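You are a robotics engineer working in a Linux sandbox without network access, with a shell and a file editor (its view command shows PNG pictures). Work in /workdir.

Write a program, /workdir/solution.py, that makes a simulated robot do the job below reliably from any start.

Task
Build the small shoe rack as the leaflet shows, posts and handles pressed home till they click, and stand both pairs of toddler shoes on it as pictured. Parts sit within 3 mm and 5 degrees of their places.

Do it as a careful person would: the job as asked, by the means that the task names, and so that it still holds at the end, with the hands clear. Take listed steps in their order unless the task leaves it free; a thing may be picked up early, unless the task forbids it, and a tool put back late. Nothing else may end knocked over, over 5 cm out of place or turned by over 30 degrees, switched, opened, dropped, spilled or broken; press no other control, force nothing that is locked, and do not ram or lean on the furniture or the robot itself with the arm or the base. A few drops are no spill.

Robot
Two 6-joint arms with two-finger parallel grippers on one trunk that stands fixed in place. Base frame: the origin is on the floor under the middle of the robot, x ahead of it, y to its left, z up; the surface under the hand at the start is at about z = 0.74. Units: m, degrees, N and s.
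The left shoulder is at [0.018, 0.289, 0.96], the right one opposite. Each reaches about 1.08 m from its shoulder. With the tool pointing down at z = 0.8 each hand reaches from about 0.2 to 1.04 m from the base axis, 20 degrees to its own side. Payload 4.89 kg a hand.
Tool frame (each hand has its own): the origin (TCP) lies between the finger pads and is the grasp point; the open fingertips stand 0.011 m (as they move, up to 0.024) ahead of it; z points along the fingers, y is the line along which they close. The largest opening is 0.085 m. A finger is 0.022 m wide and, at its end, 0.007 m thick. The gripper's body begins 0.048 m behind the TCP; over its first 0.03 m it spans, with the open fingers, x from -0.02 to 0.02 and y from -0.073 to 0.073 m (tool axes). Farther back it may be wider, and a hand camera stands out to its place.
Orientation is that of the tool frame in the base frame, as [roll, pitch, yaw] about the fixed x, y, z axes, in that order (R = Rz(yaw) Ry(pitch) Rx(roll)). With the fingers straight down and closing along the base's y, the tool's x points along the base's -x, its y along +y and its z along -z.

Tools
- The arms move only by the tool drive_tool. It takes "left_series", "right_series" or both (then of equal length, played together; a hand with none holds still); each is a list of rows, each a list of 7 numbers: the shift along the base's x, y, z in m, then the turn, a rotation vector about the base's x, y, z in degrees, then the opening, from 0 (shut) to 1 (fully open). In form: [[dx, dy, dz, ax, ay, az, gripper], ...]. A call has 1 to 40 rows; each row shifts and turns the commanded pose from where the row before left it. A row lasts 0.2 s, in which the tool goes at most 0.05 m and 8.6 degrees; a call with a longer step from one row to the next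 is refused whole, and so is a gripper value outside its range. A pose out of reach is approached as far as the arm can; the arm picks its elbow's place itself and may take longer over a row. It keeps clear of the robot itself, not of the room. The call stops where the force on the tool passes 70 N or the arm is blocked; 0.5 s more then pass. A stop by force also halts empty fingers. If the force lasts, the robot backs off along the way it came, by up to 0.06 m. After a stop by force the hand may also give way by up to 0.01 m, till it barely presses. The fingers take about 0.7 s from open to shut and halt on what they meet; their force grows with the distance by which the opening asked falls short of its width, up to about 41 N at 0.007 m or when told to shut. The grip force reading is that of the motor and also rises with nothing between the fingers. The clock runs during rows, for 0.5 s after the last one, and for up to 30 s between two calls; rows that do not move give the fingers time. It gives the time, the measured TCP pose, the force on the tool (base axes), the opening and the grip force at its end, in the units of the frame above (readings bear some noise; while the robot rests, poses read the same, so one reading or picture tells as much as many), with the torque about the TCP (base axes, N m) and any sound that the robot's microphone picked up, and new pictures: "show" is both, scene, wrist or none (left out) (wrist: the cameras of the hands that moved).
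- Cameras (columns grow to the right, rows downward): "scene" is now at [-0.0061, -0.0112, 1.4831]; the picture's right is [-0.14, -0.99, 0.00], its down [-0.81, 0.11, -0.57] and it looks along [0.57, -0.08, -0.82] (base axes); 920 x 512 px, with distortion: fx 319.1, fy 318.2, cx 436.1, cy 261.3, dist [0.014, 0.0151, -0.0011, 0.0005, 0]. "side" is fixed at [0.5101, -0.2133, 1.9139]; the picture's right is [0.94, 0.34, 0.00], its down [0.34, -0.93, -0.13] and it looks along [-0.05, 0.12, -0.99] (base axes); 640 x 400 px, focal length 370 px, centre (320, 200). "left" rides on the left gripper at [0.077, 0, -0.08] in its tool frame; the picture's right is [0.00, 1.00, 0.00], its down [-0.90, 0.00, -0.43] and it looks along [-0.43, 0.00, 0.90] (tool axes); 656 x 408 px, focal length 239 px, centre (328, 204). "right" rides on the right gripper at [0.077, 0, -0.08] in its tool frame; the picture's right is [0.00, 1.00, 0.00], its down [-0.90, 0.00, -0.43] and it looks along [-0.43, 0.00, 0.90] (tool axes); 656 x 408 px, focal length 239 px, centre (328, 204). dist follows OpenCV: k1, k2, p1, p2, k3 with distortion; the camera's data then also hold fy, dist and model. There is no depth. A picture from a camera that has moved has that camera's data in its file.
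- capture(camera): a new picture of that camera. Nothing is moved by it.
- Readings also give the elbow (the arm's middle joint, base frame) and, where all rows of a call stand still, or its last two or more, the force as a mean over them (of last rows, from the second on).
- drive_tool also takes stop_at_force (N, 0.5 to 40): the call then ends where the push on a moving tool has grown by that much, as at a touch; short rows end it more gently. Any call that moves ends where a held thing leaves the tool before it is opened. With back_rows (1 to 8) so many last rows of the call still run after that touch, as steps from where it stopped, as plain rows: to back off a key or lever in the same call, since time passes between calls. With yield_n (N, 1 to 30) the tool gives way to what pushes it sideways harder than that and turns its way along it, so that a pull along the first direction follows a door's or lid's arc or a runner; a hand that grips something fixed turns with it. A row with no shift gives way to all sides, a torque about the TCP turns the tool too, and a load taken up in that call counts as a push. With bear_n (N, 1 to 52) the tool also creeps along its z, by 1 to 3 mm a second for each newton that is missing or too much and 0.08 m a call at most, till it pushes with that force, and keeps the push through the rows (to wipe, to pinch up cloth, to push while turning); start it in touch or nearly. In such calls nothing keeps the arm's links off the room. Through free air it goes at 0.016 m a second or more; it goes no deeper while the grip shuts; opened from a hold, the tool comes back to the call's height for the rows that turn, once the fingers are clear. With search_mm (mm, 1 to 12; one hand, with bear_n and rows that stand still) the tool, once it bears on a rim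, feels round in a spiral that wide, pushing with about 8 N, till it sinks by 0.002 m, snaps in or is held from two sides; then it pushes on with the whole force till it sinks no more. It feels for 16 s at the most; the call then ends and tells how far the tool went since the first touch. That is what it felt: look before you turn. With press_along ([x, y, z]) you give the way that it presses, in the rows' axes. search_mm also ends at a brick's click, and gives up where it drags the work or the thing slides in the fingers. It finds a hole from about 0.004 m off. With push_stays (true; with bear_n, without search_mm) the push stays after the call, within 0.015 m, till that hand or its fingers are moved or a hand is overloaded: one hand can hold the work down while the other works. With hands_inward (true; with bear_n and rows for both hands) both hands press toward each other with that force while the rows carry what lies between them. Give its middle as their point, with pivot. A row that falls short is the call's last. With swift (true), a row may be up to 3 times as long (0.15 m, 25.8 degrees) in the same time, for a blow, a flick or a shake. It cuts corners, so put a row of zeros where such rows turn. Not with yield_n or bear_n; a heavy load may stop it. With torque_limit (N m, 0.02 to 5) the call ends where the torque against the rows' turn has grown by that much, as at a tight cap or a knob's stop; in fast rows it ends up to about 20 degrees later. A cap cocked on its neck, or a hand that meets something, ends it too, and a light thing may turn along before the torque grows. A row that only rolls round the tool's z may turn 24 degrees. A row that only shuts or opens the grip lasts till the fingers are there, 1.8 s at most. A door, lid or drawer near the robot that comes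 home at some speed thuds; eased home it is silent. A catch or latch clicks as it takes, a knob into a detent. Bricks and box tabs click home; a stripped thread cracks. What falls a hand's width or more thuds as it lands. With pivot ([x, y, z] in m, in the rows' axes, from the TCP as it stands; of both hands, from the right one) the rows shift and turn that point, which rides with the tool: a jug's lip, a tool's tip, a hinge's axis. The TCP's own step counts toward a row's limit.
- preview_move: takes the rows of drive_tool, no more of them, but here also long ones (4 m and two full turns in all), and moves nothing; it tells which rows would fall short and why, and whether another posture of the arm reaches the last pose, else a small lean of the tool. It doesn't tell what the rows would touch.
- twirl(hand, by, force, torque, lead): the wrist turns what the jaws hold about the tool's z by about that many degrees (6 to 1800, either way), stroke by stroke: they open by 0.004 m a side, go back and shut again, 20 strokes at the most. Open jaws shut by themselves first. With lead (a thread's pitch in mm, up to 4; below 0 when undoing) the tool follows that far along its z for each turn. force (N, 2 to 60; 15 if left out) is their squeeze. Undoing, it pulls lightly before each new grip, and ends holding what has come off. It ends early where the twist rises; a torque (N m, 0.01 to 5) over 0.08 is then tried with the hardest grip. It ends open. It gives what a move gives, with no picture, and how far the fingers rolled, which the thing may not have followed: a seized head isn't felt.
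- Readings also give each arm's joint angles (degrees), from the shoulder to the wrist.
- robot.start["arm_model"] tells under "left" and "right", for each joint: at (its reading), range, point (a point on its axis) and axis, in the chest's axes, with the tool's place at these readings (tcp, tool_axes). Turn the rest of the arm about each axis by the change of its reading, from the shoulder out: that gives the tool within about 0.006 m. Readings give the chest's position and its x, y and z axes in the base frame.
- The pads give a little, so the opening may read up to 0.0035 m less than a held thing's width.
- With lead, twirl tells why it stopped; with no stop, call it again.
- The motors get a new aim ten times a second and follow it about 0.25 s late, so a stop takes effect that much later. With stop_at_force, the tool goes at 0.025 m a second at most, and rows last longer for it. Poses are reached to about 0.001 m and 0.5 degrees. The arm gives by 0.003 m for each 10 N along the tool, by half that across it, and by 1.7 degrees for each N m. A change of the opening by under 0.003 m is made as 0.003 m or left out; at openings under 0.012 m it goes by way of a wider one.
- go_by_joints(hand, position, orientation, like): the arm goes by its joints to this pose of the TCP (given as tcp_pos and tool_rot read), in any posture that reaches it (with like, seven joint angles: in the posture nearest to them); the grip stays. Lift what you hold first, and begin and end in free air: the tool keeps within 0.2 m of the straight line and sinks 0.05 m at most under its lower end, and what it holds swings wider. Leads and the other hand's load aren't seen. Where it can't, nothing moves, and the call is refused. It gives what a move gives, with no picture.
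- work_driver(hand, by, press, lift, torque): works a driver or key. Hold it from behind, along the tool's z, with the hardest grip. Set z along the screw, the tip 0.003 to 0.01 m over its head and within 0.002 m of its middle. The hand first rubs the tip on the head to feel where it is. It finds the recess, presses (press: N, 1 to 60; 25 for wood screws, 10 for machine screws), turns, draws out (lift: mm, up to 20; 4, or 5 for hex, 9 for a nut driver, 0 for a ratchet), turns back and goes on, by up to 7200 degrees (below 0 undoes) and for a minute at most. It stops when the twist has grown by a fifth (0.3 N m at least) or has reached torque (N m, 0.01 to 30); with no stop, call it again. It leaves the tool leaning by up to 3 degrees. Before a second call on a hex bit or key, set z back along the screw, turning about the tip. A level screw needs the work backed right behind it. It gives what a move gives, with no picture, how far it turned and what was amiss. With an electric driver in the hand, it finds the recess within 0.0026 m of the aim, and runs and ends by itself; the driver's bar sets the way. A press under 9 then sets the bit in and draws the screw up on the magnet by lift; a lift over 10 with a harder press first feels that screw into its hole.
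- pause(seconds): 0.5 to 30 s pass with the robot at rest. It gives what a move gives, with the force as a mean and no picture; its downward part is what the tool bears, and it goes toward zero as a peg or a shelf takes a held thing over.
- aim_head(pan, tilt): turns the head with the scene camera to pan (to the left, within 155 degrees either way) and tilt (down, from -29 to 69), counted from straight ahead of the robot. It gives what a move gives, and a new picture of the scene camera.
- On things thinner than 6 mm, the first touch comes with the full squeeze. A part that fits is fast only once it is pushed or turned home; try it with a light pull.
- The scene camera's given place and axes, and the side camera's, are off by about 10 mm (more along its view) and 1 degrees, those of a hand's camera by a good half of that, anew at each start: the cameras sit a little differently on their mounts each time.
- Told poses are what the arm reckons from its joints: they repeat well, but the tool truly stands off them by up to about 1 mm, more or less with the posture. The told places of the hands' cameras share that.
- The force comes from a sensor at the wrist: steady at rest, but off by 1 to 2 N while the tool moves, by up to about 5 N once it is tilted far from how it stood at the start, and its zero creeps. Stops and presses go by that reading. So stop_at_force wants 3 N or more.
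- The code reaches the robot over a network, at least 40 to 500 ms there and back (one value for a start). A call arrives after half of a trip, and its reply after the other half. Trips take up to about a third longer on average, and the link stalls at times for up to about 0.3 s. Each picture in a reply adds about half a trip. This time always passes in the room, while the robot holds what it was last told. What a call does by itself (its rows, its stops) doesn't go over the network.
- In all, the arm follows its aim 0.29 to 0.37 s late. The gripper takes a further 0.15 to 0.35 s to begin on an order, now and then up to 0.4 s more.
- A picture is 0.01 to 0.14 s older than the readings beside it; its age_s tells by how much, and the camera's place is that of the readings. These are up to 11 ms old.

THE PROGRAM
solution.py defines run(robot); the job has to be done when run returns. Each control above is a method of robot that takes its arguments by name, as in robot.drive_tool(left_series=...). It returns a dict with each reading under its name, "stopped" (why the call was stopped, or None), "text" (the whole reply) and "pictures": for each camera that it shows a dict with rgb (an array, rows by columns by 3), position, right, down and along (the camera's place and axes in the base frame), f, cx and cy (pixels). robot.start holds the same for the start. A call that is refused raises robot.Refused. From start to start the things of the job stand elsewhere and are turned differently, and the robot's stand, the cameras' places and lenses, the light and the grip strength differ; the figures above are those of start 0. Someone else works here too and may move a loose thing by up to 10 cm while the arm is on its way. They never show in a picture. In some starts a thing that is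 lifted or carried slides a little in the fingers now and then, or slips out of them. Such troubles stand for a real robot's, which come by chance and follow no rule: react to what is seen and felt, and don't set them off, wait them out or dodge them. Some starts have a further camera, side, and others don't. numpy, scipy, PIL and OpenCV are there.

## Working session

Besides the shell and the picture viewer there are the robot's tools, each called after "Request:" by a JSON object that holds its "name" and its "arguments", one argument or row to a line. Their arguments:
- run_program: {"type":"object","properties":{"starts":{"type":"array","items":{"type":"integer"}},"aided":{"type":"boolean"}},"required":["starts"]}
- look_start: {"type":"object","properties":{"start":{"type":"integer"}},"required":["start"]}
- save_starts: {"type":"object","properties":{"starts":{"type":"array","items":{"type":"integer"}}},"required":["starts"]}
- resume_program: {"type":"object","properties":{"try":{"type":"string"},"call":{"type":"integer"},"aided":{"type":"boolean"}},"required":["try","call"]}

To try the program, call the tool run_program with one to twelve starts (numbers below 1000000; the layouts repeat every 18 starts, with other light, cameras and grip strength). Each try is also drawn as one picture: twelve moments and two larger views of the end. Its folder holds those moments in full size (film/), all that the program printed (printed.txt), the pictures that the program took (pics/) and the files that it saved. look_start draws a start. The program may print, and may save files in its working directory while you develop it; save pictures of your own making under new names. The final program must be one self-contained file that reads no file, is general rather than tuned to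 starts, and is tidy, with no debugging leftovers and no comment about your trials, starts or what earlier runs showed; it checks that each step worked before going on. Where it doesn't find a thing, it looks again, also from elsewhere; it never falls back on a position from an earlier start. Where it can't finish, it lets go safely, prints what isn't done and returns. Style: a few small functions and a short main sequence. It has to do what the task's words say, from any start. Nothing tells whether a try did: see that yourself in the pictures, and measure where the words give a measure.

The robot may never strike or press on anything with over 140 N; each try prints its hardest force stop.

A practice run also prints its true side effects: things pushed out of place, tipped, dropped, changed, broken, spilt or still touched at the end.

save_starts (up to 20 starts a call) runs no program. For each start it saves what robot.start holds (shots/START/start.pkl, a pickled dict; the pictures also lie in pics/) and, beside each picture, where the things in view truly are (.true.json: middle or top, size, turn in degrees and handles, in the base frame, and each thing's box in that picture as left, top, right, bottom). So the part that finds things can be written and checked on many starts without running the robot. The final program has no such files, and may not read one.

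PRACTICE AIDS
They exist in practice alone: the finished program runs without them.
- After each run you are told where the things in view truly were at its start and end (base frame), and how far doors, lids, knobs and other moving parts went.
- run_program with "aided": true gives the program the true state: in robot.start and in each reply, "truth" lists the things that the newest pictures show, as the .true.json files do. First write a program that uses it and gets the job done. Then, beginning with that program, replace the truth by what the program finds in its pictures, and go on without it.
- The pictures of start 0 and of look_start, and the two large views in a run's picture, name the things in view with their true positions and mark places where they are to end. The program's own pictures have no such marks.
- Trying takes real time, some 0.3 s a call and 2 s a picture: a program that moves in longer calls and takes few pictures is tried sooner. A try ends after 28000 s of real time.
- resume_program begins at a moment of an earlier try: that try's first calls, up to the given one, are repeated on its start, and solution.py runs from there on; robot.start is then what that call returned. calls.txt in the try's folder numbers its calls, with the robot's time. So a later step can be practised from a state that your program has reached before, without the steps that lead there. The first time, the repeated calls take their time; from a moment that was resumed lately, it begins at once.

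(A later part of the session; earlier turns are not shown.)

```bash
cd /workdir; cat src/d_bench.py
```

```text
# ---------------------------------------------------------------- what is on the table

@dataclass
class Move:
    """One way of carrying or pushing a part: the tool's poses are given in the part's frame."""
    cost: float
    arm: Arm
    number: int               # which of the part's grips it uses
    take: np.ndarray
    opening: float
    width: float              # 0 for a push
    grip: np.ndarray
    goal: np.ndarray = None   # the part's pose when it is let go
    rest: np.ndarray = None   # where it comes to rest, if this is only a stop on its way


class Bench:
    """The arms, and all that is known of the things before them."""

    def __init__(self, robot):
        self.arms = [Arm(robot, 'left'), Arm(robot, 'right')]
        self.arm = self.arms[1]
        self.rack = Thing(TIER)
        self.parts = [Thing(kind.shape, kind=kind) for kind, _ in PLACES]
        self.todo = list(range(len(PLACES)))     # the steps that are still open
        self.shoes = {}                          # those that stand on the rack, by their steps
        self.holders = []                        # the rings and stands that parts came in
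        self.failed = []                         # the grips that went wrong in the present step
        self.brush = 0                           # how far things may be brushed aside, as a last resort
        self.origin = np.array([0.5, 0, 0.75])   # the tier's first place; till it is seen, a near one
        self.area, self.wall, self.shifts = None, np.inf, cycle((0, 0.03, -0.03))

    def others(self, *but):
        things = [self.rack, *self.parts, *self.shoes.values(), *self.holders]
        return [thing for thing in things if thing.pose is not None and thing not in but]

    def obstacles(self, *but):
        return np.vstack([thing.skin() for thing in self.others(*but)])

    def tick_off(self, part, step):
        self.parts.remove(part)
        self.todo.remove(step)
        self.failed = []
        if part.kind.shoe:
            self.shoes[step] = part
        else:
            self.rack.shape = Shape(self.rack.shape.pieces + [p.moved(PLACES[step][1]) for p in part.shape.pieces])

    def berth(self, side):
        """Where the hand on this side waits while the other one works."""
        return frame(0.3, min(0.42, self.wall - 0.25) if side > 0 else -0.55, 1.25) @ DOWN


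def room(bench, arm, T, pieces, obstacles):
    """The least gap between pieces that ride on the tool, or the wrist, and the things around."""
    near = apply(inv(T), obstacles)
    near = near[(abs(near[:, 1]) < 0.1) & (abs(near[:, 0]) < 0.26) & (near[:, 2] < 0.14)]
    corners, joints = apply(T, np.vstack([piece.corners for piece in pieces])), arm.wrist(T)[1]
    return min(*(piece.gap(near) for piece in pieces), bench.wall - corners[:, 1].max(),
               corners[:, 2].min() - bench.origin[2] + 0.004, joints[:, 2].min() - bench.origin[2] - 0.07,
               bench.wall - joints[:, 1].max() - 0.07, arm.off_trunk(joints),
               min(norm(obstacles[::5] - joint, axis=1).min() for joint in joints) - 0.06)


def allowed(bench, T):
    """A tool pose drawn in to the arm's reach, and lowered till the wrist clears the wall shelf."""
    T = bench.arm.within_reach(T)
    joints = bench.arm.wrist(T)[1] - bench.origin
    return up(T, min(0.564 - max(joints @ (0.5, 0, 1)), 0))


def load(arm, part, in_hand):
    """The pieces that ride on the tool: the hand, and a box round the part that it holds."""
    return hand_shape(round(1000 * arm.width)).pieces + (
        [Piece(None, 1000 * apply(in_hand, part.shape.bounds))] if part else [])


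def use(bench, arm):
    if arm is not bench.arm:
        park(bench)
        bench.arm = arm
    return arm


def park(bench):
    arm = bench.arm
    arm.opening = 0.085
    top = allowed(bench, up(arm.pose, 1.1 - arm.pose[2, 3]))
    arm.move(top if top[2, 3] > arm.pose[2, 3] else arm.pose, bench.berth(arm.side))


def travel(bench, goal, part=None, via=()):
    """Rises just enough to pass over all things, goes across and comes down to the goal."""
    arm, path, obstacles = bench.arm, [], bench.obstacles(part)
    pieces = load(arm, part, part and inv(arm.pose) @ part.pose)
    pieces += hand_shape(round(1000 * arm.opening)).pieces[:4]
    stops = [arm.pose, *via, goal]
    for a, b in zip(stops, stops[1:]):
        for z in max(a[2, 3], b[2, 3]) + np.arange(0, 0.3, 0.012):
            leg = [allowed(bench, up(T, z - T[2, 3])) for T in (a, b)]
            if all(room(bench, arm, T, pieces, obstacles) > 0.012 for T in arm.between(*leg, 0.4)) or z > 1.12:
                break
        path += leg
    path = [b for a, b in zip([arm.pose, *path], [*path, allowed(bench, goal)]) if not np.allclose(a, b, atol=1e-4)]
    carry(arm, part, lambda: arm.move(*path))


def carry(arm, part, motion):
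    """Runs a motion of the arm, and keeps the pose of the part that it holds up to date."""
    in_hand = part and inv(arm.pose) @ part.pose
    try:
        motion()
    finally:
        if part:
            part.pose = arm.pose @ in_hand if arm.holds() else None
    if part and not arm.holds():
        raise Mishap(f'the {part.kind.name} slipped out')


def look_at(bench, thing, yaw=0):
    """A picture from above, with the whole thing in it."""
    skin, arm = thing.skin(), bench.arm
    length = np.ptp(apply(frame(rz=-yaw), skin)[:, 0])
    x, y, _ = thing.middle()
    T = frame(x, y, skin[:, 2].max() + max(0.11, 0.85 * length), rz=yaw) @ frame(x=-0.015) @ DOWN
    T[1, 3] -= max(arm.wrist(T)[1][:, 1].max() + 0.085 - bench.wall, 0)
    travel(bench, T)
    return arm.look()


# ---------------------------------------------------------------- finding things

SEEN = 0.6


def confirm(bench, views, thing, flat=False):
    """Corrects a thing's pose from the pictures, and tells whether it is still about there."""
    if thing.socket is not None:
        confirm(bench, views, bench.rack)
        thing.pose = bench.rack.pose @ thing.socket
        return True
    model = Thing(thing.shape, thing.pose, thing.kind)
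    found = settle(views, model, bench.others(thing), flat) > SEEN
    if found:
        thing.pose = model.pose
    return found


def ways_to_rest(kind):
    """How a part may be found: as it is laid out, toppled, on things, on the top tier, or leaning."""
    laid_out = [(rest, 0.0075 * (kind is ROD)) for rest in kind.rests[:2 if kind is HANDLE else 1]]
    slopes = turns(ry=np.arange(0, 72, 1.1 / np.ptp(kind.shape.bounds))[1:])
    slopes += turns(rx=(30, -30)) if kind not in (POST, ROD) else []
    leaning = [(slope @ rest, 0) for slope, rest in product(slopes, kind.rests) if abs(rest[2, 0]) < 0.5]
    level = [product(kind.rests, levels) for levels in ([0], [0.012, 0.024, 0.036], [0.1535])]
    return [[lying(kind.shape, *way) for way in ways] for ways in (laid_out, *level, leaning)]


def nudged(thing):
    """Poses a little off that of a thing: a rod's along its length, others' turned about the middle."""
    if thing.kind is ROD:
        return [thing.pose @ mm(x=shift) for shift in (-24, -9, 9, 24)]
    middle = frame(*thing.shape.middle)
    return [thing.pose @ middle @ twist(0 * UP, sign * turn) @ inv(middle)
            for sign, turn in product((1, -1), np.diag([14, 8, 10]))]


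def search(bench, views, lost, stages, least):
    """Finds one of some lost parts that look alike; the earlier stages' rests are preferred."""
    kind, others, best = lost[0].kind, bench.others(), (0, 0, None)
    clues = {view: view.clues(others + [Thing(LEAFLET, frame(*bench.origin))]) for view in views}

    def better(kind, pose, margin):
        model = Thing(kind.shape, pose, kind)
        score, fill = settle(views, model, others), filling(clues, model)
        return (score + fill / 4, score, model) if fill > 0.2 and score + fill / 4 > best[0] + margin else best

    for rests in stages:
        earlier, poses = best, guesses(clues, kind.shape, rests, bench.origin - (0.34, 0.6, 0), (114, 308))
        for alike, pose in product({part.kind: 0 for part in lost}, poses):
            best = better(alike, pose, 0.02 * (best is earlier))
    start = None
    while best[2] is not start and (best[1] < 0.85 or kind is ROD):
        start = best[2]
        for pose in nudged(start):
            best = better(start.kind, pose, 0.005 if kind is ROD else 0.02)
    if best[1] > least:
        next(part for part in lost if part.kind is best[2].kind).pose = best[2].pose
    return best[1] > least


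def search_all(bench, views):
    """Finds first the lost parts that are plain to see as they are laid out, then the others."""
    groups = [ROD], [RAIL], [HANDLE], SHOES[:2], SHOES[2:], [POST]
    for (stages, least), alike in product(((1, 0.8), (None, 0.65)), groups):
        while lost := [part for part in bench.parts if part.kind in alike and part.pose is None]:
            if not search(bench, views, lost, ways_to_rest(alike[0])[:stages], least):
                break
    for colour in ('pink', 'teal'):
        tell_apart(bench, views, [part for part in bench.parts if part.kind.shoe == colour])


def tell_apart(bench, views, pair):
    """Makes sure that the two shoes of a pair aren't taken for each other."""
    others, best = bench.others(*pair), 0
    for poses in permutations([shoe.pose for shoe in pair]):
        models = [Thing(shoe.shape, pose, shoe.kind) for shoe, pose in zip(pair, poses)]
        score = sum(settle(views, model, others) + support(views, model, others, tolerance=1)
                    for model in models if model.pose is not None)
        if score > best:
            best, fitted = score, models
    for shoe, model in zip(pair, fitted if best else []):
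        shoe.pose = model.pose


def find_rack(bench, views, corner, size):
    best = SEEN
    for pose in guesses({view: view.clues([]) for view in views}, bench.rack.shape, turns(), corner, size):
        model = Thing(bench.rack.shape, pose)
        if abs(heading(pose)) < 90 and (score := settle(views, model, [])) > best:
            bench.rack.pose, best = model.pose, score
    return best > SEEN


def find_wall(bench, view):
    """The wall begins where the table's wooden top ends on the left."""
    bench.origin = bench.rack.pose[:3, 3].copy()
    grid = frame(*bench.origin - (0.12, 0, 0.012)) @ np.diag([CELL, CELL, 1, 1])
    wooden = view.flatten(view.likeness['wood'], grid, (20, 230)).mean(1) > 0.3
    if wooden.any():
        bench.wall = bench.arms[0].wall = bench.origin[1] + CELL * np.flatnonzero(wooden).max()
    return wooden.any()


def look_around(bench):
    """Pictures of the whole table, from somewhat other places than the last time."""
    shift, views = next(bench.shifts), []
    for arm in sorted(bench.arms, key=lambda arm: arm is not bench.arm):
        use(bench, arm).opening = 0.085
        for x, y, z in ((-0.16, 0.1, 0.3), (-0.03, 0.2, 0.34), (-0.13, 0.36, 0.3)):
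            x, y, z = bench.origin + (x + shift, arm.side * (y - 2 * shift), z)
            travel(bench, frame(x, min(y, bench.wall - 0.24), z) @ DOWN)
            views.append(arm.look())
    return views


def survey(bench, views, suspect=None):
    """Checks all that was known and searches for all that is lost, looking again while any is."""
    if not confirm(bench, views, bench.rack):
        find_rack(bench, views, bench.origin - (0.2, 0.2, 0), (80, 100))
    doubtful = {part: part.pose for part in bench.parts
                if part.pose is not None
                and (part is suspect and part.socket is None or not confirm(bench, views, part))}
    for part in doubtful:
        part.pose = None
    search_all(bench, views)
    for _ in range(2):
        if any(part.pose is None for part in bench.parts):
            views += look_around(bench)
            search_all(bench, views)
    for part, last_seen in doubtful.items():
        part.pose = last_seen if part.pose is None else part.pose


def find_tier(bench):
    """Takes an overview, from elsewhere if need be; finds the tier and the wall beside the table."""
    arm = use(bench, bench.arms[0])
    for x, y in ((0.48, 0.1), (0.42, 0.2), (0.5, 0)):
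        arm.move(frame(x, y, 1.15) @ DOWN)
        view = arm.look()
        if find_rack(bench, [view], np.array([0.3, -0.4, 0.745]), (150, 200)) and find_wall(bench, view):
            return view
    raise Failure("the rack's bottom tier can't be seen")


def learn_cameras(bench):
    """Looks at the tier from all sides with both hands; gives the overviews if all pictures agree."""
    for arm in bench.arms:
        arm.camera = Camera()
    overviews, views = [find_tier(bench)], []
    for arm in bench.arms:
        use(bench, arm)
        for yaw, lean, distance in ((0, 0, 0.36), (-85, 28, 0.3), (0, 30, 0.3), (85, 28, 0.3)):
            aim = frame(*bench.origin, rz=yaw * arm.side) @ frame(ry=-lean - 11.5) @ frame(z=distance + 0.03, ry=11.5)
            travel(bench, aim @ DOWN @ frame(-0.077, 0, 0.08))
            views.append(arm.look())
    overviews += look_around(bench)
    calibrate(views + overviews, bench.rack)
    return overviews if min(support([view], bench.rack, []) for view in views + overviews) > SEEN else None


def get_to_know(bench):
    """Finds the tier, learns on it how the cameras sit, and finds the parts and their holders."""
    overviews = learn_cameras(bench) or learn_cameras(bench)
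    if not overviews:
        raise Failure("the cameras don't agree on where the tier is")
    find_wall(bench, overviews[0])
    survey(bench, overviews)
    low, high = np.percentile(bench.obstacles()[:, :2], (3, 99), axis=0)
    bench.area = low, high - (0, 0.08)
    for part, (kind, shape) in product(bench.parts, ((POST, RING), (ROD, STANDS))):
        if part.kind is kind and part.pose is not None:
            bench.holders.append(Thing(shape, frame(*part.middle()[:2], bench.origin[2], rz=heading(part.pose))))


# ---------------------------------------------------------------- choosing a grip

APPROACH, HOVER = 0.05, 0.035


def is_flat(T):
    return T[2, 2] > -0.5


def fingers_height(bench, T, opening):
    """How far the fingertips stay above the table."""
    pads = hand_shape(round(1000 * opening)).pieces[:2]
    return min(apply(T, pad.corners)[:, 2].min() for pad in pads) - bench.origin[2]


def release(bench, T, width):
    """The opening at which a part is let go. Flat fingers give it room to swing upright."""
    return min(width + (np.clip(2 * fingers_height(bench, T, width), 0.006, 0.018) if is_flat(T) else 0.01), 0.085)


def withdrawn(T):
    """Where the hand draws back to: along the fingers or, so that flat ones drag nothing, level."""
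    away = back(T, APPROACH)
    return up(away, T[2, 3] - away[2, 3]) if is_flat(T) else away


def awkwardness(bench, arm, T, opening, obstacles, least=-0.003):
    """The cost of having the hand at a pose and drawing it back from there; infinite if it can't."""
    cost = arm.strain(T)
    if cost == np.inf or apply(T, (0, 0, -0.2))[0] > bench.origin[0] + 0.13:
        return np.inf
    joints = np.vstack([T[:3, 3], arm.wrist(T)[1]])
    if norm(joints[:, :2] - bench.berth(-arm.side)[:2, 3], axis=1).min() < 0.2:
        return np.inf
    hand = hand_shape(round(1000 * opening)).pieces
    gap = min(room(bench, arm, pose, hand, obstacles) for pose in (T, withdrawn(T), up(T, 0.07)))
    crossing = max(0, *-arm.side * joints[:, 1] - 0.25)
    return cost + 20 * crossing + 300 * max(0.004 - gap, 0) if gap > least else np.inf


def ways_to_take(bench, part, pose):
    """For each arm and grip, the easiest way of taking the part as it lies at this pose."""
    kind, obstacles, moves = part.kind, bench.obstacles(part), []
    leans = [mm(z=30, rx=a) @ mm(z=-30) for a in ((0, 10, -10, 20, -20) if kind.shoe else (0,))]
    least = -bench.brush - 0.003 * part.shape.soft
    for arm, (number, (grip, width)) in product(bench.arms, enumerate(kind.grips)):
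        ways = []
        for twin, lean, narrow in product(kind.twins, leans, (0, 0.6)):
            T, opening = pose @ twin @ lean @ grip, width + kind.spare * (1 - narrow)
            if not is_flat(T) and ((sunk := -fingers_height(bench, T, width)) < 0 or abs(T[2, 1]) < 0.2):
                short = max(sunk, 0) / -T[2, 2]
                cost = awkwardness(bench, arm, back(T, short), opening, obstacles, least)
                cost += 15 * abs(grip[0, 3] - kind.grips[0][0][0, 3]) + 0.3 * (arm is not bench.arm)
                cost += narrow + 0.3 * bench.failed.count((arm, number)) ** 2
                take = back(twin @ lean @ grip, short)
                ways.append(Move(cost, arm, number, take, opening, width, back(grip, short)))
        moves += sorted(ways, key=lambda move: move.cost)[:1]
    return [move for move in moves if move.cost < np.inf]


def ways_to_put(bench, part, takes, goal, obstacles):
    """The moves that bring a part to a goal, the easiest first."""
    moves = []
    for move, twin in product(takes, part.kind.twins):
        T = goal @ twin @ move.grip
        if T[2, 2] < 0:
            cost = awkwardness(bench, move.arm, T, release(bench, T, move.width), obstacles)
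            moves.append(replace(move, cost=move.cost + cost, goal=goal @ twin))
    return sorted((move for move in moves if move.cost < np.inf), key=lambda move: move.cost)


def free_spots(bench, part, rest, obstacles, density):
    """For each heading, a few spots on the table with room all round the part, with their costs."""
    tree, (low, high), spots = KDTree(obstacles[:, :2]), bench.area, []
    for yaw in np.arange(0, 360, 45 / density):
        outline, found = apply(frame(rz=yaw) @ rest, part.shape.skin[::5])[:, :2], []
        for xy in product(*map(np.arange, low - outline.min(0), high - outline.max(0), (0.015, 0.025))):
            gap = min(tree.query(outline + xy, distance_upper_bound=0.04)[0].min(), 0.04)
            if gap > 0.012:
                from_edge = min(xy[0] + outline[:, 0].min() - low[0], 0.05)
                cost = 2 * norm(xy - part.middle()[:2]) - 40 * (gap + from_edge)
                found.append((cost, frame(*xy, bench.origin[2], rz=yaw)))
        for _ in range(5 * density ** 2):
            spots += sorted(found, key=lambda spot: spot[0])[:1]
            found = [spot for spot in found if norm(spot[1] - spots[-1][1]) > 0.06 / density]
    return spots


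def ways_aside(bench, part, pose, rest, leans=(), density=1):
    """Moves to free spots, where the part is let go in that rest, or leaning so that it falls into it."""
    obstacles, takes = bench.obstacles(part), ways_to_take(bench, part, pose)
    spots = free_spots(bench, part, rest, obstacles, density) if takes else []
    for rolls in [(0,)] + [(a, -a) for a in leans]:
        moves = []
        for (cost, spot), roll in product(spots, rolls):
            leaning, resting = (spot @ lying(part.shape, frame(rx=a) @ rest, 0) for a in (roll, 0))
            moves += [replace(move, cost=move.cost + cost, rest=resting)
                      for move in ways_to_put(bench, part, takes, leaning, obstacles)[:1]]
        yield from sorted(moves, key=lambda move: move.cost)


def direct_move(bench, part, pose, goal):
    moves = ways_to_put(bench, part, ways_to_take(bench, part, pose), goal, bench.obstacles(part))
    return moves[0] if moves else None


def detour(bench, part, pose, goal, density=1):
    """A move that sets the part upright where it can be taken for its goal."""
    moves = ways_aside(bench, part, pose, frame(), part.kind.leans, density)
    return next((move for move in moves if direct_move(bench, part, move.rest, goal)), None)


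def longer_detour(bench, part, pose, goal):
    """A move that only turns a toppled part, so that it can then be set upright."""
    rest = max(part.kind.rests, key=lambda rest: rest[2, :3] @ pose[2, :3])
    moves = {round(heading(move.rest)): move for move in list(ways_aside(bench, part, pose, rest))[::-1]}
    return next((move for move in moves.values() if detour(bench, part, move.rest, goal)), None)


def overhang(bench, thing):
    """How far a thing reaches out of the area in which the parts were laid out."""
    (low, high), outline = bench.area, thing.skin()[:, :2]
    return max(0, (low - outline).max(), (outline - high).max())


def ways_to_push(bench, part, pose, way):
    """Moves that push a part from its end with the shut fingertips, level and ever farther that way."""
    others = bench.others(*bench.parts if bench.brush else [part])
    obstacles, skin = bench.obstacles(part), apply(pose, part.shape.skin)
    line, pads = frame(*skin.mean(0)[:2], skin[:, 2].min() + 0.003, rz=way), Shape(hand_shape(0).pieces[:2])
    moves = []
    for arm, roll, yaw in product(bench.arms, (0, 20, -20, 40, -40), (0, 90, 180, 270)):
        turn = frame(rx=roll) @ frame(z=0.024, rz=yaw) @ DOWN
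        reach = apply(inv(line), skin)[:, 0].min() - apply(turn, pads.skin)[:, 0].max()
        take, grip = (inv(pose) @ line @ frame(x) @ lying(pads, turn, 0) for x in (reach - 0.006, reach))
        moves.append(Move(awkwardness(bench, arm, pose @ take, 0, obstacles, 0), arm, -1, take, 0, 0, grip))
    for distance in np.arange(0.015, 0.11, 0.015):
        moved = Thing(part.shape, line @ frame(distance) @ inv(line) @ pose)
        if any(harm(moved) > harm(part) + 0.002
               for harm in (lambda thing: clash(thing, others), lambda thing: overhang(bench, thing))):
            return
        for move in moves:
            move.cost = max(move.cost, awkwardness(bench, move.arm, moved.pose @ move.grip, 0, obstacles, 0))
        moves = sorted((move for move in moves if move.cost < np.inf), key=lambda move: move.cost)
        yield from (replace(move, rest=moved.pose) for move in moves[:1])


def push_free(bench, part, pose, goal):
    """The push that leaves a hemmed-in part where it is easiest to take."""
    def ease(move):
        return move.cost + min((take.cost for take in ways_to_take(bench, part, move.rest)), default=np.inf)

    moves = [move for turn in (0, 180) for move in ways_to_push(bench, part, pose, heading(pose) + turn)]
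    return next((move for move in sorted(moves, key=ease) if abs(pose[2, 0]) < 0.4
                 and any(plan(bench, part, move.rest, goal) for plan in (direct_move, detour))), None)


def choose(bench, kind, goal):
    """A part of this kind and its move: first one that lies on the rack, then by the simplest way."""
    parts = [part for part in bench.parts if part.kind is kind and part.pose is not None]
    parts.sort(key=lambda part: norm(part.middle() - goal[:3, 3]))
    in_the_way = [part for part in parts
                  if (abs(apply(inv(bench.rack.pose), part.skin())[:, :2]) < (0.07, 0.17)).all(1).any()]
    plans = direct_move, detour, partial(detour, density=2), longer_detour, push_free
    for some, bench.brush in product((in_the_way, [p for p in parts if p not in in_the_way]), (0, 0.003)):
        for plan, part in product(plans, some):
            if move := plan(bench, part, part.pose, goal):
                return part, move
    raise Mishap(f'no {kind.name} is ' + ('within grasp' if parts else 'to be seen'))
```

```bash
cd /workdir; cat src/c_arm.py; cat src/e_steps.py
```

```text
# ---------------------------------------------------------------- arms

class Mishap(Exception):
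    """A step went wrong; it is worth another try."""


class Failure(Exception):
    """The job can't go on."""


class Arm:
    def __init__(self, robot, name):
        self.robot, self.name, self.side = robot, name, 1 if name == 'left' else -1
        self.shoulder = np.add(robot.start['arm_model'][name]['point'][0], robot.start['chest position'])
        self.camera, self.opening, self.wall, self.heard, self.knocks = Camera(), 0.085, np.inf, '', 0
        self.read(robot.start)

    def read(self, reply):
        self.pose = frame(*reply[self.name + '_tcp_pos'], *reply[self.name + '_tool_rot'])
        self.width = max(reply[self.name + '_width'], 0)
        self.heard += ''.join(line for line in reply['text'].splitlines() if line.startswith('heard'))

    def wrist(self, T):
        """The arm's heading and its three wrist joints, which stand out sideways from the hand."""
        joint = apply(T, (0, 0, -0.242))
        x, y, _ = joint - self.shoulder
        bearing = np.arctan2(y, x) + self.side * np.arcsin(min(0.134 / np.hypot(x, y), 1))
        across = np.array([-np.sin(bearing), np.cos(bearing), 0])
        link = np.cross(across, T[:3, 2])
        bend = joint + 0.1 * link / (norm(link) + 1e-9)
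        return np.degrees(bearing), np.array([joint, bend, bend + 0.134 * self.side * across])

    def stretch(self, T):
        return norm(self.wrist(T)[1][2] - self.shoulder)

    def elbow_meets_wall(self, T):
        """The elbow swings out behind the shoulder when the wrist comes near that."""
        way, upper, fore = self.wrist(T)[1][2] - self.shoulder, 0.425, 0.392
        fold = np.arccos(np.clip((upper ** 2 + way @ way - fore ** 2) / (2 * upper * norm(way)), -1, 1))
        swing = -upper * np.cos(np.arctan2(way[2], norm(way[:2])) + fold)
        return swing > 0 and self.shoulder[1] - swing * way[1] / norm(way[:2]) > self.wall - 0.115

    def off_trunk(self, joints):
        """How far the wrist stays from the deck that the arms stand on, and from the head's mast."""
        ahead, _, above = (joints - self.shoulder).T
        return min(np.hypot(np.maximum(ahead - 0.1, 0), np.maximum(above + 0.163, 0)).min() - 0.085, ahead.min())

    def coordinates(self, T):
        """Position, lean and yaw of a tool pose; the yaw is counted so that the wrist can follow."""
        axis = np.cross(-UP, T[:3, 2])
        lean = axis / (norm(axis) + 1e-12) * angle(-UP, T[:3, 2])
        yaw, bearing = turn_of(twist(0 * UP, -lean) @ T @ DOWN)[2], self.wrist(T)[0]
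        return np.r_[T[:3, 3], lean, bearing + wrap(yaw - bearing)]

    def strain(self, T):
        """How awkward a tool pose is for the arm; infinite if it can't be taken."""
        lean = angle(-UP, T[:3, 2])
        if lean > 76 or not 0.2 < (stretch := self.stretch(T)) < 0.775:
            return np.inf
        yaw, (bearing, joints) = self.coordinates(T)[6], self.wrist(T)
        folded = angle(joints[2] - joints[1], T[:3, 2]) < 46   # so that the fingers would meet the wrist
        if folded or abs(yaw - bearing) + lean > 168 or self.elbow_meets_wall(T):
            return np.inf
        return lean / 20 + abs(yaw) / 180 + 20 * max(stretch - 0.73, 0)

    def within_reach(self, T):
        while self.stretch(T) > 0.785:
            way = (self.shoulder - T[:3, 3]) * (1, 1, 0)
            T = frame(*0.005 * way / norm(way)) @ T
        return T

    def off_wall(self, T):
        """A tool pose moved out till the elbow clears the wall, and tilted till the wrist does."""
        while self.elbow_meets_wall(T):
            T = mm(x=4, z=-2) @ T
        tilted = (frame(*T[:3, 3], rx=tilt) @ frame(*-T[:3, 3]) @ T for tilt in range(40))
        return next((pose for pose in tilted if self.wrist(pose)[1][:, 1].max() < self.wall - 0.07), T)

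    def between(self, start, goal, pace):
        """The poses on the way from one pose to another, both included; it bends away from the wall."""
        a, b = self.coordinates(start), self.coordinates(goal)
        count = max(norm((b - a)[:3]) / 0.048, (norm((b - a)[3:6]) + abs(b - a)[6]) / 8.4) / pace
        return [self.off_wall(twist(c[:3], c[3:6]) @ frame(rz=c[6]) @ DOWN) for c in np.linspace(a, b, int(count) + 2)]

    def drive(self, rows, **options):
        rows = np.c_[rows, np.full(len(rows), self.opening / 0.085)].tolist()
        for i in range(0, len(rows), 40):
            reply = self.robot.drive_tool(**{self.name + '_series': rows[i:i + 40]}, **options)
            self.read(reply)
            if not reply['stopped']:
                continue
            if 'left the tool' in reply['stopped']:
                raise Mishap('it slipped out')
            if options:
                return
            self.knocks += 1
            raise (Mishap if self.knocks < 4 else Failure)(f'the {self.name} arm ran into something')

    def move(self, *goals, pace=1, **options):
        """Goes through the poses and comes to rest at each."""
        rows, last = [], self.pose
        for start, goal in zip([self.pose, *goals], goals):
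            for T in self.between(start, goal, pace)[1:]:
                row, last = np.r_[(T - last)[:3, 3], turn_of(T @ inv(last))], T
                count = int(max(norm(row[:3]) / 0.049, norm(row[3:]) / 8.5)) + 1
                rows += [row / count] * count
            rows.append(STILL)
        self.drive(rows + [STILL], **options)

    def feel(self, *goals, force=4):
        """Goes slowly toward the poses, the first of which is near, and stops at a touch."""
        if norm((goals[0] - self.pose)[:3, 3]) > 0.03 or norm(turn_of(goals[0] @ inv(self.pose))) > 20:
            raise Mishap(f'the {self.name} arm fell short')
        self.move(*goals, pace=0.1, stop_at_force=force)

    def grip(self, opening):
        self.opening = opening
        self.drive([STILL])

    def holds(self):
        return self.opening == 0 and self.width > 0.005

    def look(self):
        picture = self.robot.capture(camera=self.name)['pictures'][self.name]
        return View(picture, self.camera, Thing(hand_shape(round(1000 * self.width)), self.pose))


STILL = [0] * 6


# ---------------------------------------------------------------- handling one part

SEATED = 0.006   # a part that stops higher than this above its goal has met a rim


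def approach(bench, part, move):
    """Looks at the part from above and brings the hand near it; gives the picture."""
    arm, planned = use(bench, move.arm), part.pose
    arm.opening = 0.085
    far = look_at(bench, part, arm.coordinates(part.pose @ move.take)[6])
    if not confirm(bench, [far], part) or misfit(part.pose, planned, part.shape) > 0.02:
        raise Mishap(f'the {part.kind.name} is no longer where it was')
    arm.opening = move.opening
    travel(bench, back(part.pose @ move.take, APPROACH))
    return far


def push(bench, part, move):
    arm, shift = move.arm, frame(*(move.rest - part.pose)[:3, 3])
    approach(bench, part, move)
    T = part.pose @ move.take
    arm.feel(back(T, APPROACH - 0.01), T)
    arm.feel(T, shift @ part.pose @ move.grip, force=10)
    part.pose = arm.pose @ inv(move.grip)
    arm.move(part.pose @ move.take, withdrawn(part.pose @ move.take), pace=0.4)


def pick_up(bench, part, move):
    """Looks at the part once more from close by, and takes it."""
    arm, far = move.arm, approach(bench, part, move)
    near = arm.look()
    if not (confirm(bench, [near], part) and confirm(bench, [far, near], part)):
        raise Mishap(f'the {part.kind.name} has moved')
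    T = arm.off_wall(part.pose @ move.take)
    arm.feel(back(T, APPROACH - 0.01), T)
    short = apply(inv(arm.pose), T[:3, 3])[2]
    if short > 0.007:
        raise Mishap(f'the fingers met something on their way round the {part.kind.name}')
    if short > 0.0008:
        arm.move(back(arm.pose, 0.001))
    arm.grip(0)
    part.socket = None
    if abs(arm.width - move.width) > 0.003 + 0.12 * move.width:
        raise Mishap(f'the {part.kind.name} is not between the fingers')
    part.pose = T @ inv(move.grip)


def see_in_hand(bench, view, part):
    """Corrects the pose of the part in the hand, where it may have slid, tipped or sit off its middle."""
    tool, others, poses = view.hand.pose, bench.others(part), [part.pose]
    if part.kind is POST:
        poses += [tool @ frame(ry=tip) @ inv(tool) @ part.pose for tip in (3, -3, 7, -7, 12, -12)]
    if part.kind in (RAIL, HANDLE):
        poses += [part.pose @ mm(x=shift) for shift in (15, -15, 30, -30)]
    play = (4, 2, 3, 3, 3, 3) if part.kind.shoe else (0.01 if part.kind is ROD else 4, 1, 2, 0.1, 1, 0.2)
    best, about = (0.45, part.pose), frame(*(tool - part.pose)[:3, 3]) @ part.pose
    for pose in poses:
        model = Thing(HELD_POST if part.kind is POST else part.shape, pose)
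        refine([view], model, others, play, (10, 6, 4, 2.5), about)
        score = support([view], model, others) - 0.08 * (pose is not poses[0])
        best = max(best, (score, model.pose), key=lambda b: b[0])
    part.pose = best[1]
    if support([view], part, others) < 0.15:
        raise Mishap(f'the {part.kind.name} has swung round in the fingers')


def lower(arm, part, goal, force):
    """Lowers the part till it touches, and tells how far above its goal it stays."""
    T = goal @ inv(part.pose) @ arm.pose
    above = up(T, min(arm.pose[2, 3] - T[2, 3], HOVER - 0.005))
    carry(arm, part, lambda: arm.feel(above, up(T, -0.006), force=force))
    return arm.pose[2, 3] - T[2, 3]


def seat(arm, part, goal):
    """Lowers the part into its place, feeling for the way in; tells whether it went home."""
    kind, arm.heard = part.kind, ''
    gap = lower(arm, part, goal, 4)
    if kind.shoe:
        return gap < 0.01
    if kind is ROD:
        return gap < 0.002 or lower(arm, part, goal, 10) < 0.0035
    for force in (15, 20):
        if gap > (SEATED if kind.clicks else 0.002):
            gap = lower(arm, part, goal, force)
    if gap > SEATED:
        height = arm.pose[2, 3]
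        carry(arm, part, lambda: arm.drive([STILL] * 3, bear_n=12, search_mm=4, press_along=[0, 0, -1]))
        gap -= height - arm.pose[2, 3]
    entered = -2 * SEATED < gap < SEATED
    if entered and kind.clicks and 'snap' not in arm.heard:
        carry(arm, part, lambda: arm.drive([[0, 0, -0.0035, 0, 0, 0]] * 4 + [STILL]))
    return entered or 'snap' in arm.heard


def let_go(bench):
    arm = bench.arm
    arm.grip(release(bench, arm.pose, arm.width))
    away = allowed(bench, withdrawn(arm.pose))
    rise = [up(away, 0.05)] if angle(-UP, away[:3, 2]) > 45 else []
    arm.move(away, *rise, pace=0.4)


def free_hand(bench):
    """Breaks off: lowers what the hand still holds till it rests on something, and lets go."""
    arm = bench.arm
    if arm.holds():
        with suppress(Mishap):
            arm.move(up(arm.pose, bench.origin[2] - arm.pose[2, 3]), pace=0.1, stop_at_force=5)
    let_go(bench)


def hover(arm, part, goal):
    """The tool's pose at which the part hangs just above its goal."""
    return up(goal @ inv(part.pose) @ arm.pose, HOVER)


def set_down(bench, part, goal):
    travel(bench, hover(bench.arm, part, goal), part)
    if lower(bench.arm, part, up(goal, -0.004), 3) > 0.008:
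        lower(bench.arm, part, up(goal, -0.004), 7)
    let_go(bench)


def set_back(bench, part, origin):
    """Takes a part back to where it lay: high over all things and slowly down, as it may hang askew."""
    arm = bench.arm
    low = hover(arm, part, origin)
    travel(bench, up(low, 0.1), part, [up(arm.pose, 0.1)])
    carry(arm, part, lambda: arm.move(low, pace=0.1, stop_at_force=7))
    if arm.pose[2, 3] < low[2, 3] + 0.01:
        set_down(bench, part, origin)


def put_in(bench, part, goal):
    """Carries the part to its place, looks at it and the rack once more, and seats it."""
    arm, place = bench.arm, inv(bench.rack.pose) @ goal
    to_corner = bench.rack.pose[:3, :3] @ (-0.11 - place[0, 3], 0.2 * place[1, 3], 0)
    via = [frame(*to_corner) @ hover(arm, part, goal)] if part.kind is POST else []
    for shift in (0, 1.2, -1.2):
        travel(bench, hover(arm, part, bench.rack.pose @ place), part, via)
        view, via = arm.look(), []
        see_in_hand(bench, view, part)
        if not confirm(bench, [view], bench.rack):
            raise Mishap('the rack is no longer where it was')
        if seat(arm, part, bench.rack.pose @ place @ mm(x=shift)):
            part.pose = bench.rack.pose @ place
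            return let_go(bench)
        carry(arm, part, lambda: arm.move(up(arm.pose, 0.02), pace=0.3))
    raise Mishap(f"the {part.kind.name} won't go in")


def press_home(bench, part):
    """Presses on top of a part with the shut fingertips, and listens for the click."""
    arm, skin = bench.arm, part.skin()
    T = frame(*part.middle()[:2], skin[:, 2].max() + 0.024) @ DOWN
    arm.opening, arm.heard = 0, ''
    travel(bench, up(T, 0.02))
    arm.feel(up(T, 0.015), up(T, -0.006))
    arm.drive([STILL] * 10, bear_n=38)
    arm.move(up(arm.pose, APPROACH), pace=0.4)
    return 'snap' in arm.heard


def in_place(bench, part, place, limit):
    """Whether a part is seen within `limit` and 4 degrees of its place."""
    off = [inv(bench.rack.pose @ place @ twin) @ part.pose for twin in part.kind.twins]
    if part.kind in (POST, ROD):
        ends = part.shape.bounds[[0, -1]] * (1, 0, 0)
        return any(norm(apply(T, ends) - ends, axis=1).max() < limit for T in off)
    return any(norm(T[:2, 3]) < limit and abs(T[2, 3]) < 0.005 and norm(turn_of(T)) < 4 for T in off)


def inspect(bench, part):
    """Looks at a part from above; tells whether it and the rack are about where they should be."""
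    bench.arm.opening = 0.085
    view = look_at(bench, part)
    return confirm(bench, [view], bench.rack) and confirm(bench, [view], part, flat=part.shape.soft)


def transfer(bench, part, move):
    """Carries a part to its place or to a stop on its way; if that fails, sets it back."""
    pick_up(bench, part, move)
    origin = part.pose
    try:
        if move.rest is None:
            put_in(bench, part, move.goal)
        else:
            set_down(bench, part, move.goal)
            part.pose = move.rest
    except Mishap:
        if move.arm.holds():
            set_back(bench, part, origin)
        raise


def bring(bench, part, move, place):
    """Makes one move with a part; tells whether the part now sits at its place."""
    (transfer if move.width else push)(bench, part, move)
    if part.kind.clicks and move.rest is None and 'snap' in move.arm.heard:
        return True
    if not inspect(bench, part):
        raise Mishap(f'the {part.kind.name} is not where it was let go')
    if not in_place(bench, part, place, 0.0023 if part.kind.shoe else 0.004):
        return False
    if not part.kind.clicks or press_home(bench, part):
        return True
    if part.kind is POST:   # it clicks one way up only, though its ends look alike
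        part.socket = place @ frame(rz=180)
        part.pose = bench.rack.pose @ part.socket
    return False


# ---------------------------------------------------------------- the job

def check_shoes(bench):
    """Looks at each shoe on the rack once more, and opens its step again if it is out of place."""
    for step, shoe in list(bench.shoes.items()):
        use(bench, min(bench.arms, key=lambda arm: arm.stretch(shoe.pose @ DOWN)))
        if not (inspect(bench, shoe) and in_place(bench, shoe, PLACES[step][1], 0.003)):
            bench.parts.append(bench.shoes.pop(step))
            bench.todo = sorted([*bench.todo, step])


def work_through(bench):
    """Does the open steps in their order. After a mishap it looks at all things anew."""
    tries, part, move, upset = Counter(), None, None, False
    while bench.todo:
        tries[bench.todo[0]] += 1
        if tries[bench.todo[0]] > 12:
            raise Failure(f'the {PLACES[bench.todo[0]][0].name} could not be put in its place')
        try:
            if upset:
                free_hand(bench)
                check_shoes(bench)
                survey(bench, look_around(bench), suspect=part)
            (kind, place), part, move, upset = PLACES[bench.todo[0]], None, None, False
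            part, move = choose(bench, kind, bench.rack.pose @ place)
            if bring(bench, part, move, place):
                bench.tick_off(part, bench.todo[0])
        except Mishap as mishap:
            print(f'{PLACES[bench.todo[0]][0].name}: {mishap}; looking again')
            bench.failed.append(move and (move.arm, move.number))
            upset = True


def do_job(bench):
    """Works till a last look finds no step open."""
    for _ in range(3):
        work_through(bench)
        check_shoes(bench)
        if not bench.todo:
            return
    raise Failure("the shoes won't stay in their places")


def run(robot):
    bench = Bench(robot)
    try:
        get_to_know(bench)
        do_job(bench)
    except (Failure, Mishap, robot.Refused) as reason:
        left_open = ', '.join(PLACES[step][0].name for step in bench.todo)
        print(f'Stopped: {reason}. Not done: {left_open or "the last check"}')
        with suppress(Failure, Mishap, robot.Refused):
            free_hand(bench)
    with suppress(Failure, Mishap, robot.Refused):
        park(bench)
```

```bash
cd /workdir; grep -n "DONE handle" runs/031_start153/log.txt; tail -n +205 runs/031_start153/log.txt | cut -c1-220 | head -80; ls runs/031_start153 | head -100 | tr '\n' ' '; cat dev/log.py
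```

```text
172:[193 t493] DONE handle
199:[226 t580] DONE handle
[271 t684]   survey 83 lost []
[271 t684] MISHAP no left pink shoe is within grasp
[286 t724]   survey 89 lost []
[286 t724] MISHAP no left pink shoe is within grasp
[301 t762]   survey 95 lost []
[301 t762] MISHAP no left pink shoe is within grasp
[316 t800]   survey 101 lost []
[316 t800] MISHAP no left pink shoe is within grasp
[331 t839]   survey 107 lost []
[331 t839] MISHAP no left pink shoe is within grasp
[346 t877]   survey 113 lost []
[346 t877] MISHAP no left pink shoe is within grasp
[361 t915]   survey 119 lost []
[361 t915] MISHAP no left pink shoe is within grasp
[376 t955]   survey 125 lost []
[376 t955] MISHAP no left pink shoe is within grasp
[391 t992]   survey 131 lost []
[391 t992] MISHAP no left pink shoe is within grasp
[394 t1010] END cpu 469
calls.txt film film.png log.txt pics printed.txt solution.py v001.pkl v002.pkl v003.pkl v004.pkl v005.pkl v006.pkl v007.pkl v008.pkl v009.pkl v010.pkl v011.pkl v012.pkl v013.pkl v014.pkl v015.pkl v016.pkl v017.pkl v018.pkl v019.pkl v020.pkl v021.pkl v022.pkl v023.pkl v024.pkl v025.pkl v026.pkl v027.pkl v028.pkl v029.pkl v030.pkl v031.pkl v032.pkl v033.pkl v034.pkl v035.pkl v036.pkl v037.pkl v038.pkl v039.pkl v040.pkl v041.pkl v042.pkl v043.pkl v044.pkl v045.pkl v046.pkl v047.pkl v048.pkl v049.pkl v050.pkl v051.pkl v052.pkl v053.pkl v054.pkl v055.pkl v056.pkl v057.pkl v058.pkl v059.pkl v060.pkl v061.pkl v062.pkl v063.pkl v064.pkl v065.pkl v066.pkl v067.pkl v068.pkl v069.pkl v070.pkl v071.pkl v072.pkl v073.pkl v074.pkl v075.pkl v076.pkl v077.pkl v078.pkl v079.pkl v080.pkl v081.pkl v082.pkl v083.pkl v084.pkl v085.pkl v086.pkl v087.pkl v088.pkl v089.pkl v090.pkl v091.pkl v092.pkl v093.pkl 

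# ---- development logging only
import pickle as _pk, time as _time, traceback as _tb
_LOG=open('log.txt','w',buffering=1); _S=dict(n=0,calls=0,t=0,truth={},bench=None)
def _log(*a): _LOG.write(f"[{_S['calls']} t{_S['t']:.0f}] "+' '.join(str(x) for x in a)+'\n')
np.set_printoptions(precision=1,suppress=True,linewidth=200)
_read=Arm.read
def _r(self,reply):
    _read(self,reply); _S['t']=reply['time_s']; _S['calls']+=1; self.force=reply[self.name+'_ft_force']
    ex=[l for l in reply['text'].splitlines() if not l.startswith(('left_','right_','chest','head','time_s','stop')) and 'joints allow' not in l]
    if reply['stopped'] and 'as much as was asked' not in reply['stopped']: ex.append(reply['stopped'].replace('(the readings are from after the stop)','').replace('the commanded pose is now the measured one','')[:200])
    if ex: _log('   !',ex)
Arm.read=_r
def _look(self):
    r=self.robot.capture(camera=self.name); _S['calls']+=1; _S['n']+=1; _S['truth']=r.get('truth') or []
    v=View(r['pictures'][self.name],self.camera,Thing(hand_shape(round(1000*self.width)),self.pose)); v.n=_S['n']
    b=_S['bench']
    _pk.dump(dict(pic={**r['pictures'][self.name],'rgb':cv2.imencode('.png',r['pictures'][self.name]['rgb'])[1]},truth=_S['truth'],hand=self.name,pose=self.pose,width=self.width,cam=(self.camera.pose,self.camera.grey),
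        rack=b.rack.pose,built=_S.setdefault('built',[]),parts=[(p.kind.name,p.pose) for p in b.parts],shoes=[(p.kind.name,p.pose) for p in b.shoes.values()],holders=[(h.shape is RING,h.pose) for h in b.holders],origin=b.origin,wall=b.wall,area=b.area),open(f"v{_S['n']:03}.pkl",'wb'))
    return v
Arm.look=_look
def _err(t):
    key={'post':'rack post','rod':'shelf rod'}.get(t.kind.name,t.kind.name.replace(' shoe','')) if t.kind else 'bottom tier'
    m=t.middle() if t.kind else apply(t.pose,TIER.middle)
    c=[x for x in _S['truth'] if key in x['name']]
    if not c: return ''
    x=min(c,key=lambda x:norm(m-x['centre'])); return f"err {(m-x['centre'])*1000} {wrap(2*(heading(t.pose)-x['yaw']+(90 if not t.kind or t.kind is RAIL else 0)))/2:.1f} tilt {angle(t.pose[:3,0 if t.kind is POST else 2],UP):.0f}/{x['tilt']}"
def _wrap(name,after):
    f=globals()[name]
    def g(*a,**k):
        try: r=f(*a,**k)
        except (Mishap,Failure) as e:
            if name in('bring','choose'): _log('MISHAP',e)
            raise
        after(r,*a,**k); return r
    globals()[name]=g
_settle=settle
def settle(v,t,o,*a): _S['score']=_settle(v,t,o,*a); return _S['score']
_wrap('confirm',lambda r,b,v,t,**k: len(v)<3 and _log('  confirm',t.kind.name if t.kind else 'rack',[x.n for x in v],r,f"{_S['score']:.2f}",_err(t)))
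_wrap('search',lambda r,b,v,l,st,least: _log('  search',l[0].kind.name,len(st),[(r.kind.name,(r.middle()-b.origin)*1000,round(heading(r.pose)),round(angle(r.pose[:3,2],UP)),_err(r)) for r in l if r.pose is not None]))
def _d(arm,T): c=arm.coordinates(T); return f'l{norm(c[3:6]):.0f}y{c[6]:.0f}'
_wrap('survey',lambda r,*a,**k: _log('  survey',_S['n'],'lost',[p.kind.name for p in _S['bench'].parts if p.pose is None]))
_wrap('bring',lambda *a: 0)
_wrap('choose',lambda r,b,k,g: _log('MOVE',k.name,r[1].arm.name,f'{r[1].cost:.1f}',(r[0].middle()-b.origin)*1000,_d(r[1].arm,r[0].pose@r[1].take),_d(r[1].arm,r[1].goal@r[1].grip) if r[1].width else 'PUSH','' if r[1].rest is None else ('via',(r[1].rest[:3,3]-b.origin)*1000)))
_wrap('pick_up',lambda r,b,p,m: _log('  picked',f'w{m.arm.width*1000:.1f}',(inv(m.arm.pose)@p.pose)[:3,3]*1000-inv(m.grip)[:3,3]*1000))
_sih=see_in_hand
def see_in_hand(b,v,p):
    a=inv(v.hand.pose)@p.pose; m=apply(a,p.shape.middle)
    try: _sih(b,v,p)
    finally: c=inv(v.hand.pose)@p.pose; _log('  inhand',v.n,(apply(c,p.shape.middle)-m)*1000,turn_of(c@inv(a)),f'{support([v],p,b.others(p)):.2f}',_err(p))
_wrap('lower',lambda r,a,p,g,f: _log('  lower',f,f'gap {r*1000:.1f}',a.force))
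_wrap('seat',lambda r,a,p,g: _log('  seat',r,a.heard,a.force))
_wrap('press_home',lambda r,b,p: _log('  press',r))
_wrap('in_place',lambda r,b,p,pl,lim: _log('  in_place',r,min(((inv(b.rack.pose@pl@t)@p.pose)[:3,3]*1000 for t in p.kind.twins),key=norm),min((turn_of(inv(b.rack.pose@pl@t)@p.pose) for t in p.kind.twins),key=norm)))
_wrap('calibrate',lambda r,v,t: _log('calibrated',t.pose[:3,3]*1000,[np.r_[a.camera.pose[:3,3]*1000,turn_of(a.camera.pose)] for a in _S['bench'].arms],support(v,t,[]).round(2),_err(t)))
_wrap('find_wall',lambda r,b,v: _log('wall',round(b.wall-b.origin[1],3)))
_bi=Bench.tick_off
def _b(self,part,step): _bi(self,part,step); _log('DONE',part.kind.name); part.kind.shoe or _S['built'].append((part.kind.name,PLACES[step][1]))
Bench.tick_off=_b
_init=Bench.__init__
def _i(self,robot): _init(self,robot); _S['bench']=self; _S['calls']=0
Bench.__init__=_i
_run=run
def run(robot):
    try: _run(robot)
    except Exception: _log(_tb.format_exc()); raise
    _log('END cpu',round(_time.process_time()))
_dt=Arm.drive
def _drive(self,rows,**o):
    try: return _dt(self,rows,**o)
    finally:
        g=self.wall-self.wrist(self.pose)[1][:,1].max()
        if g<0.078: _log('   WRIST',round(1000*g))
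Arm.drive=_drive
```

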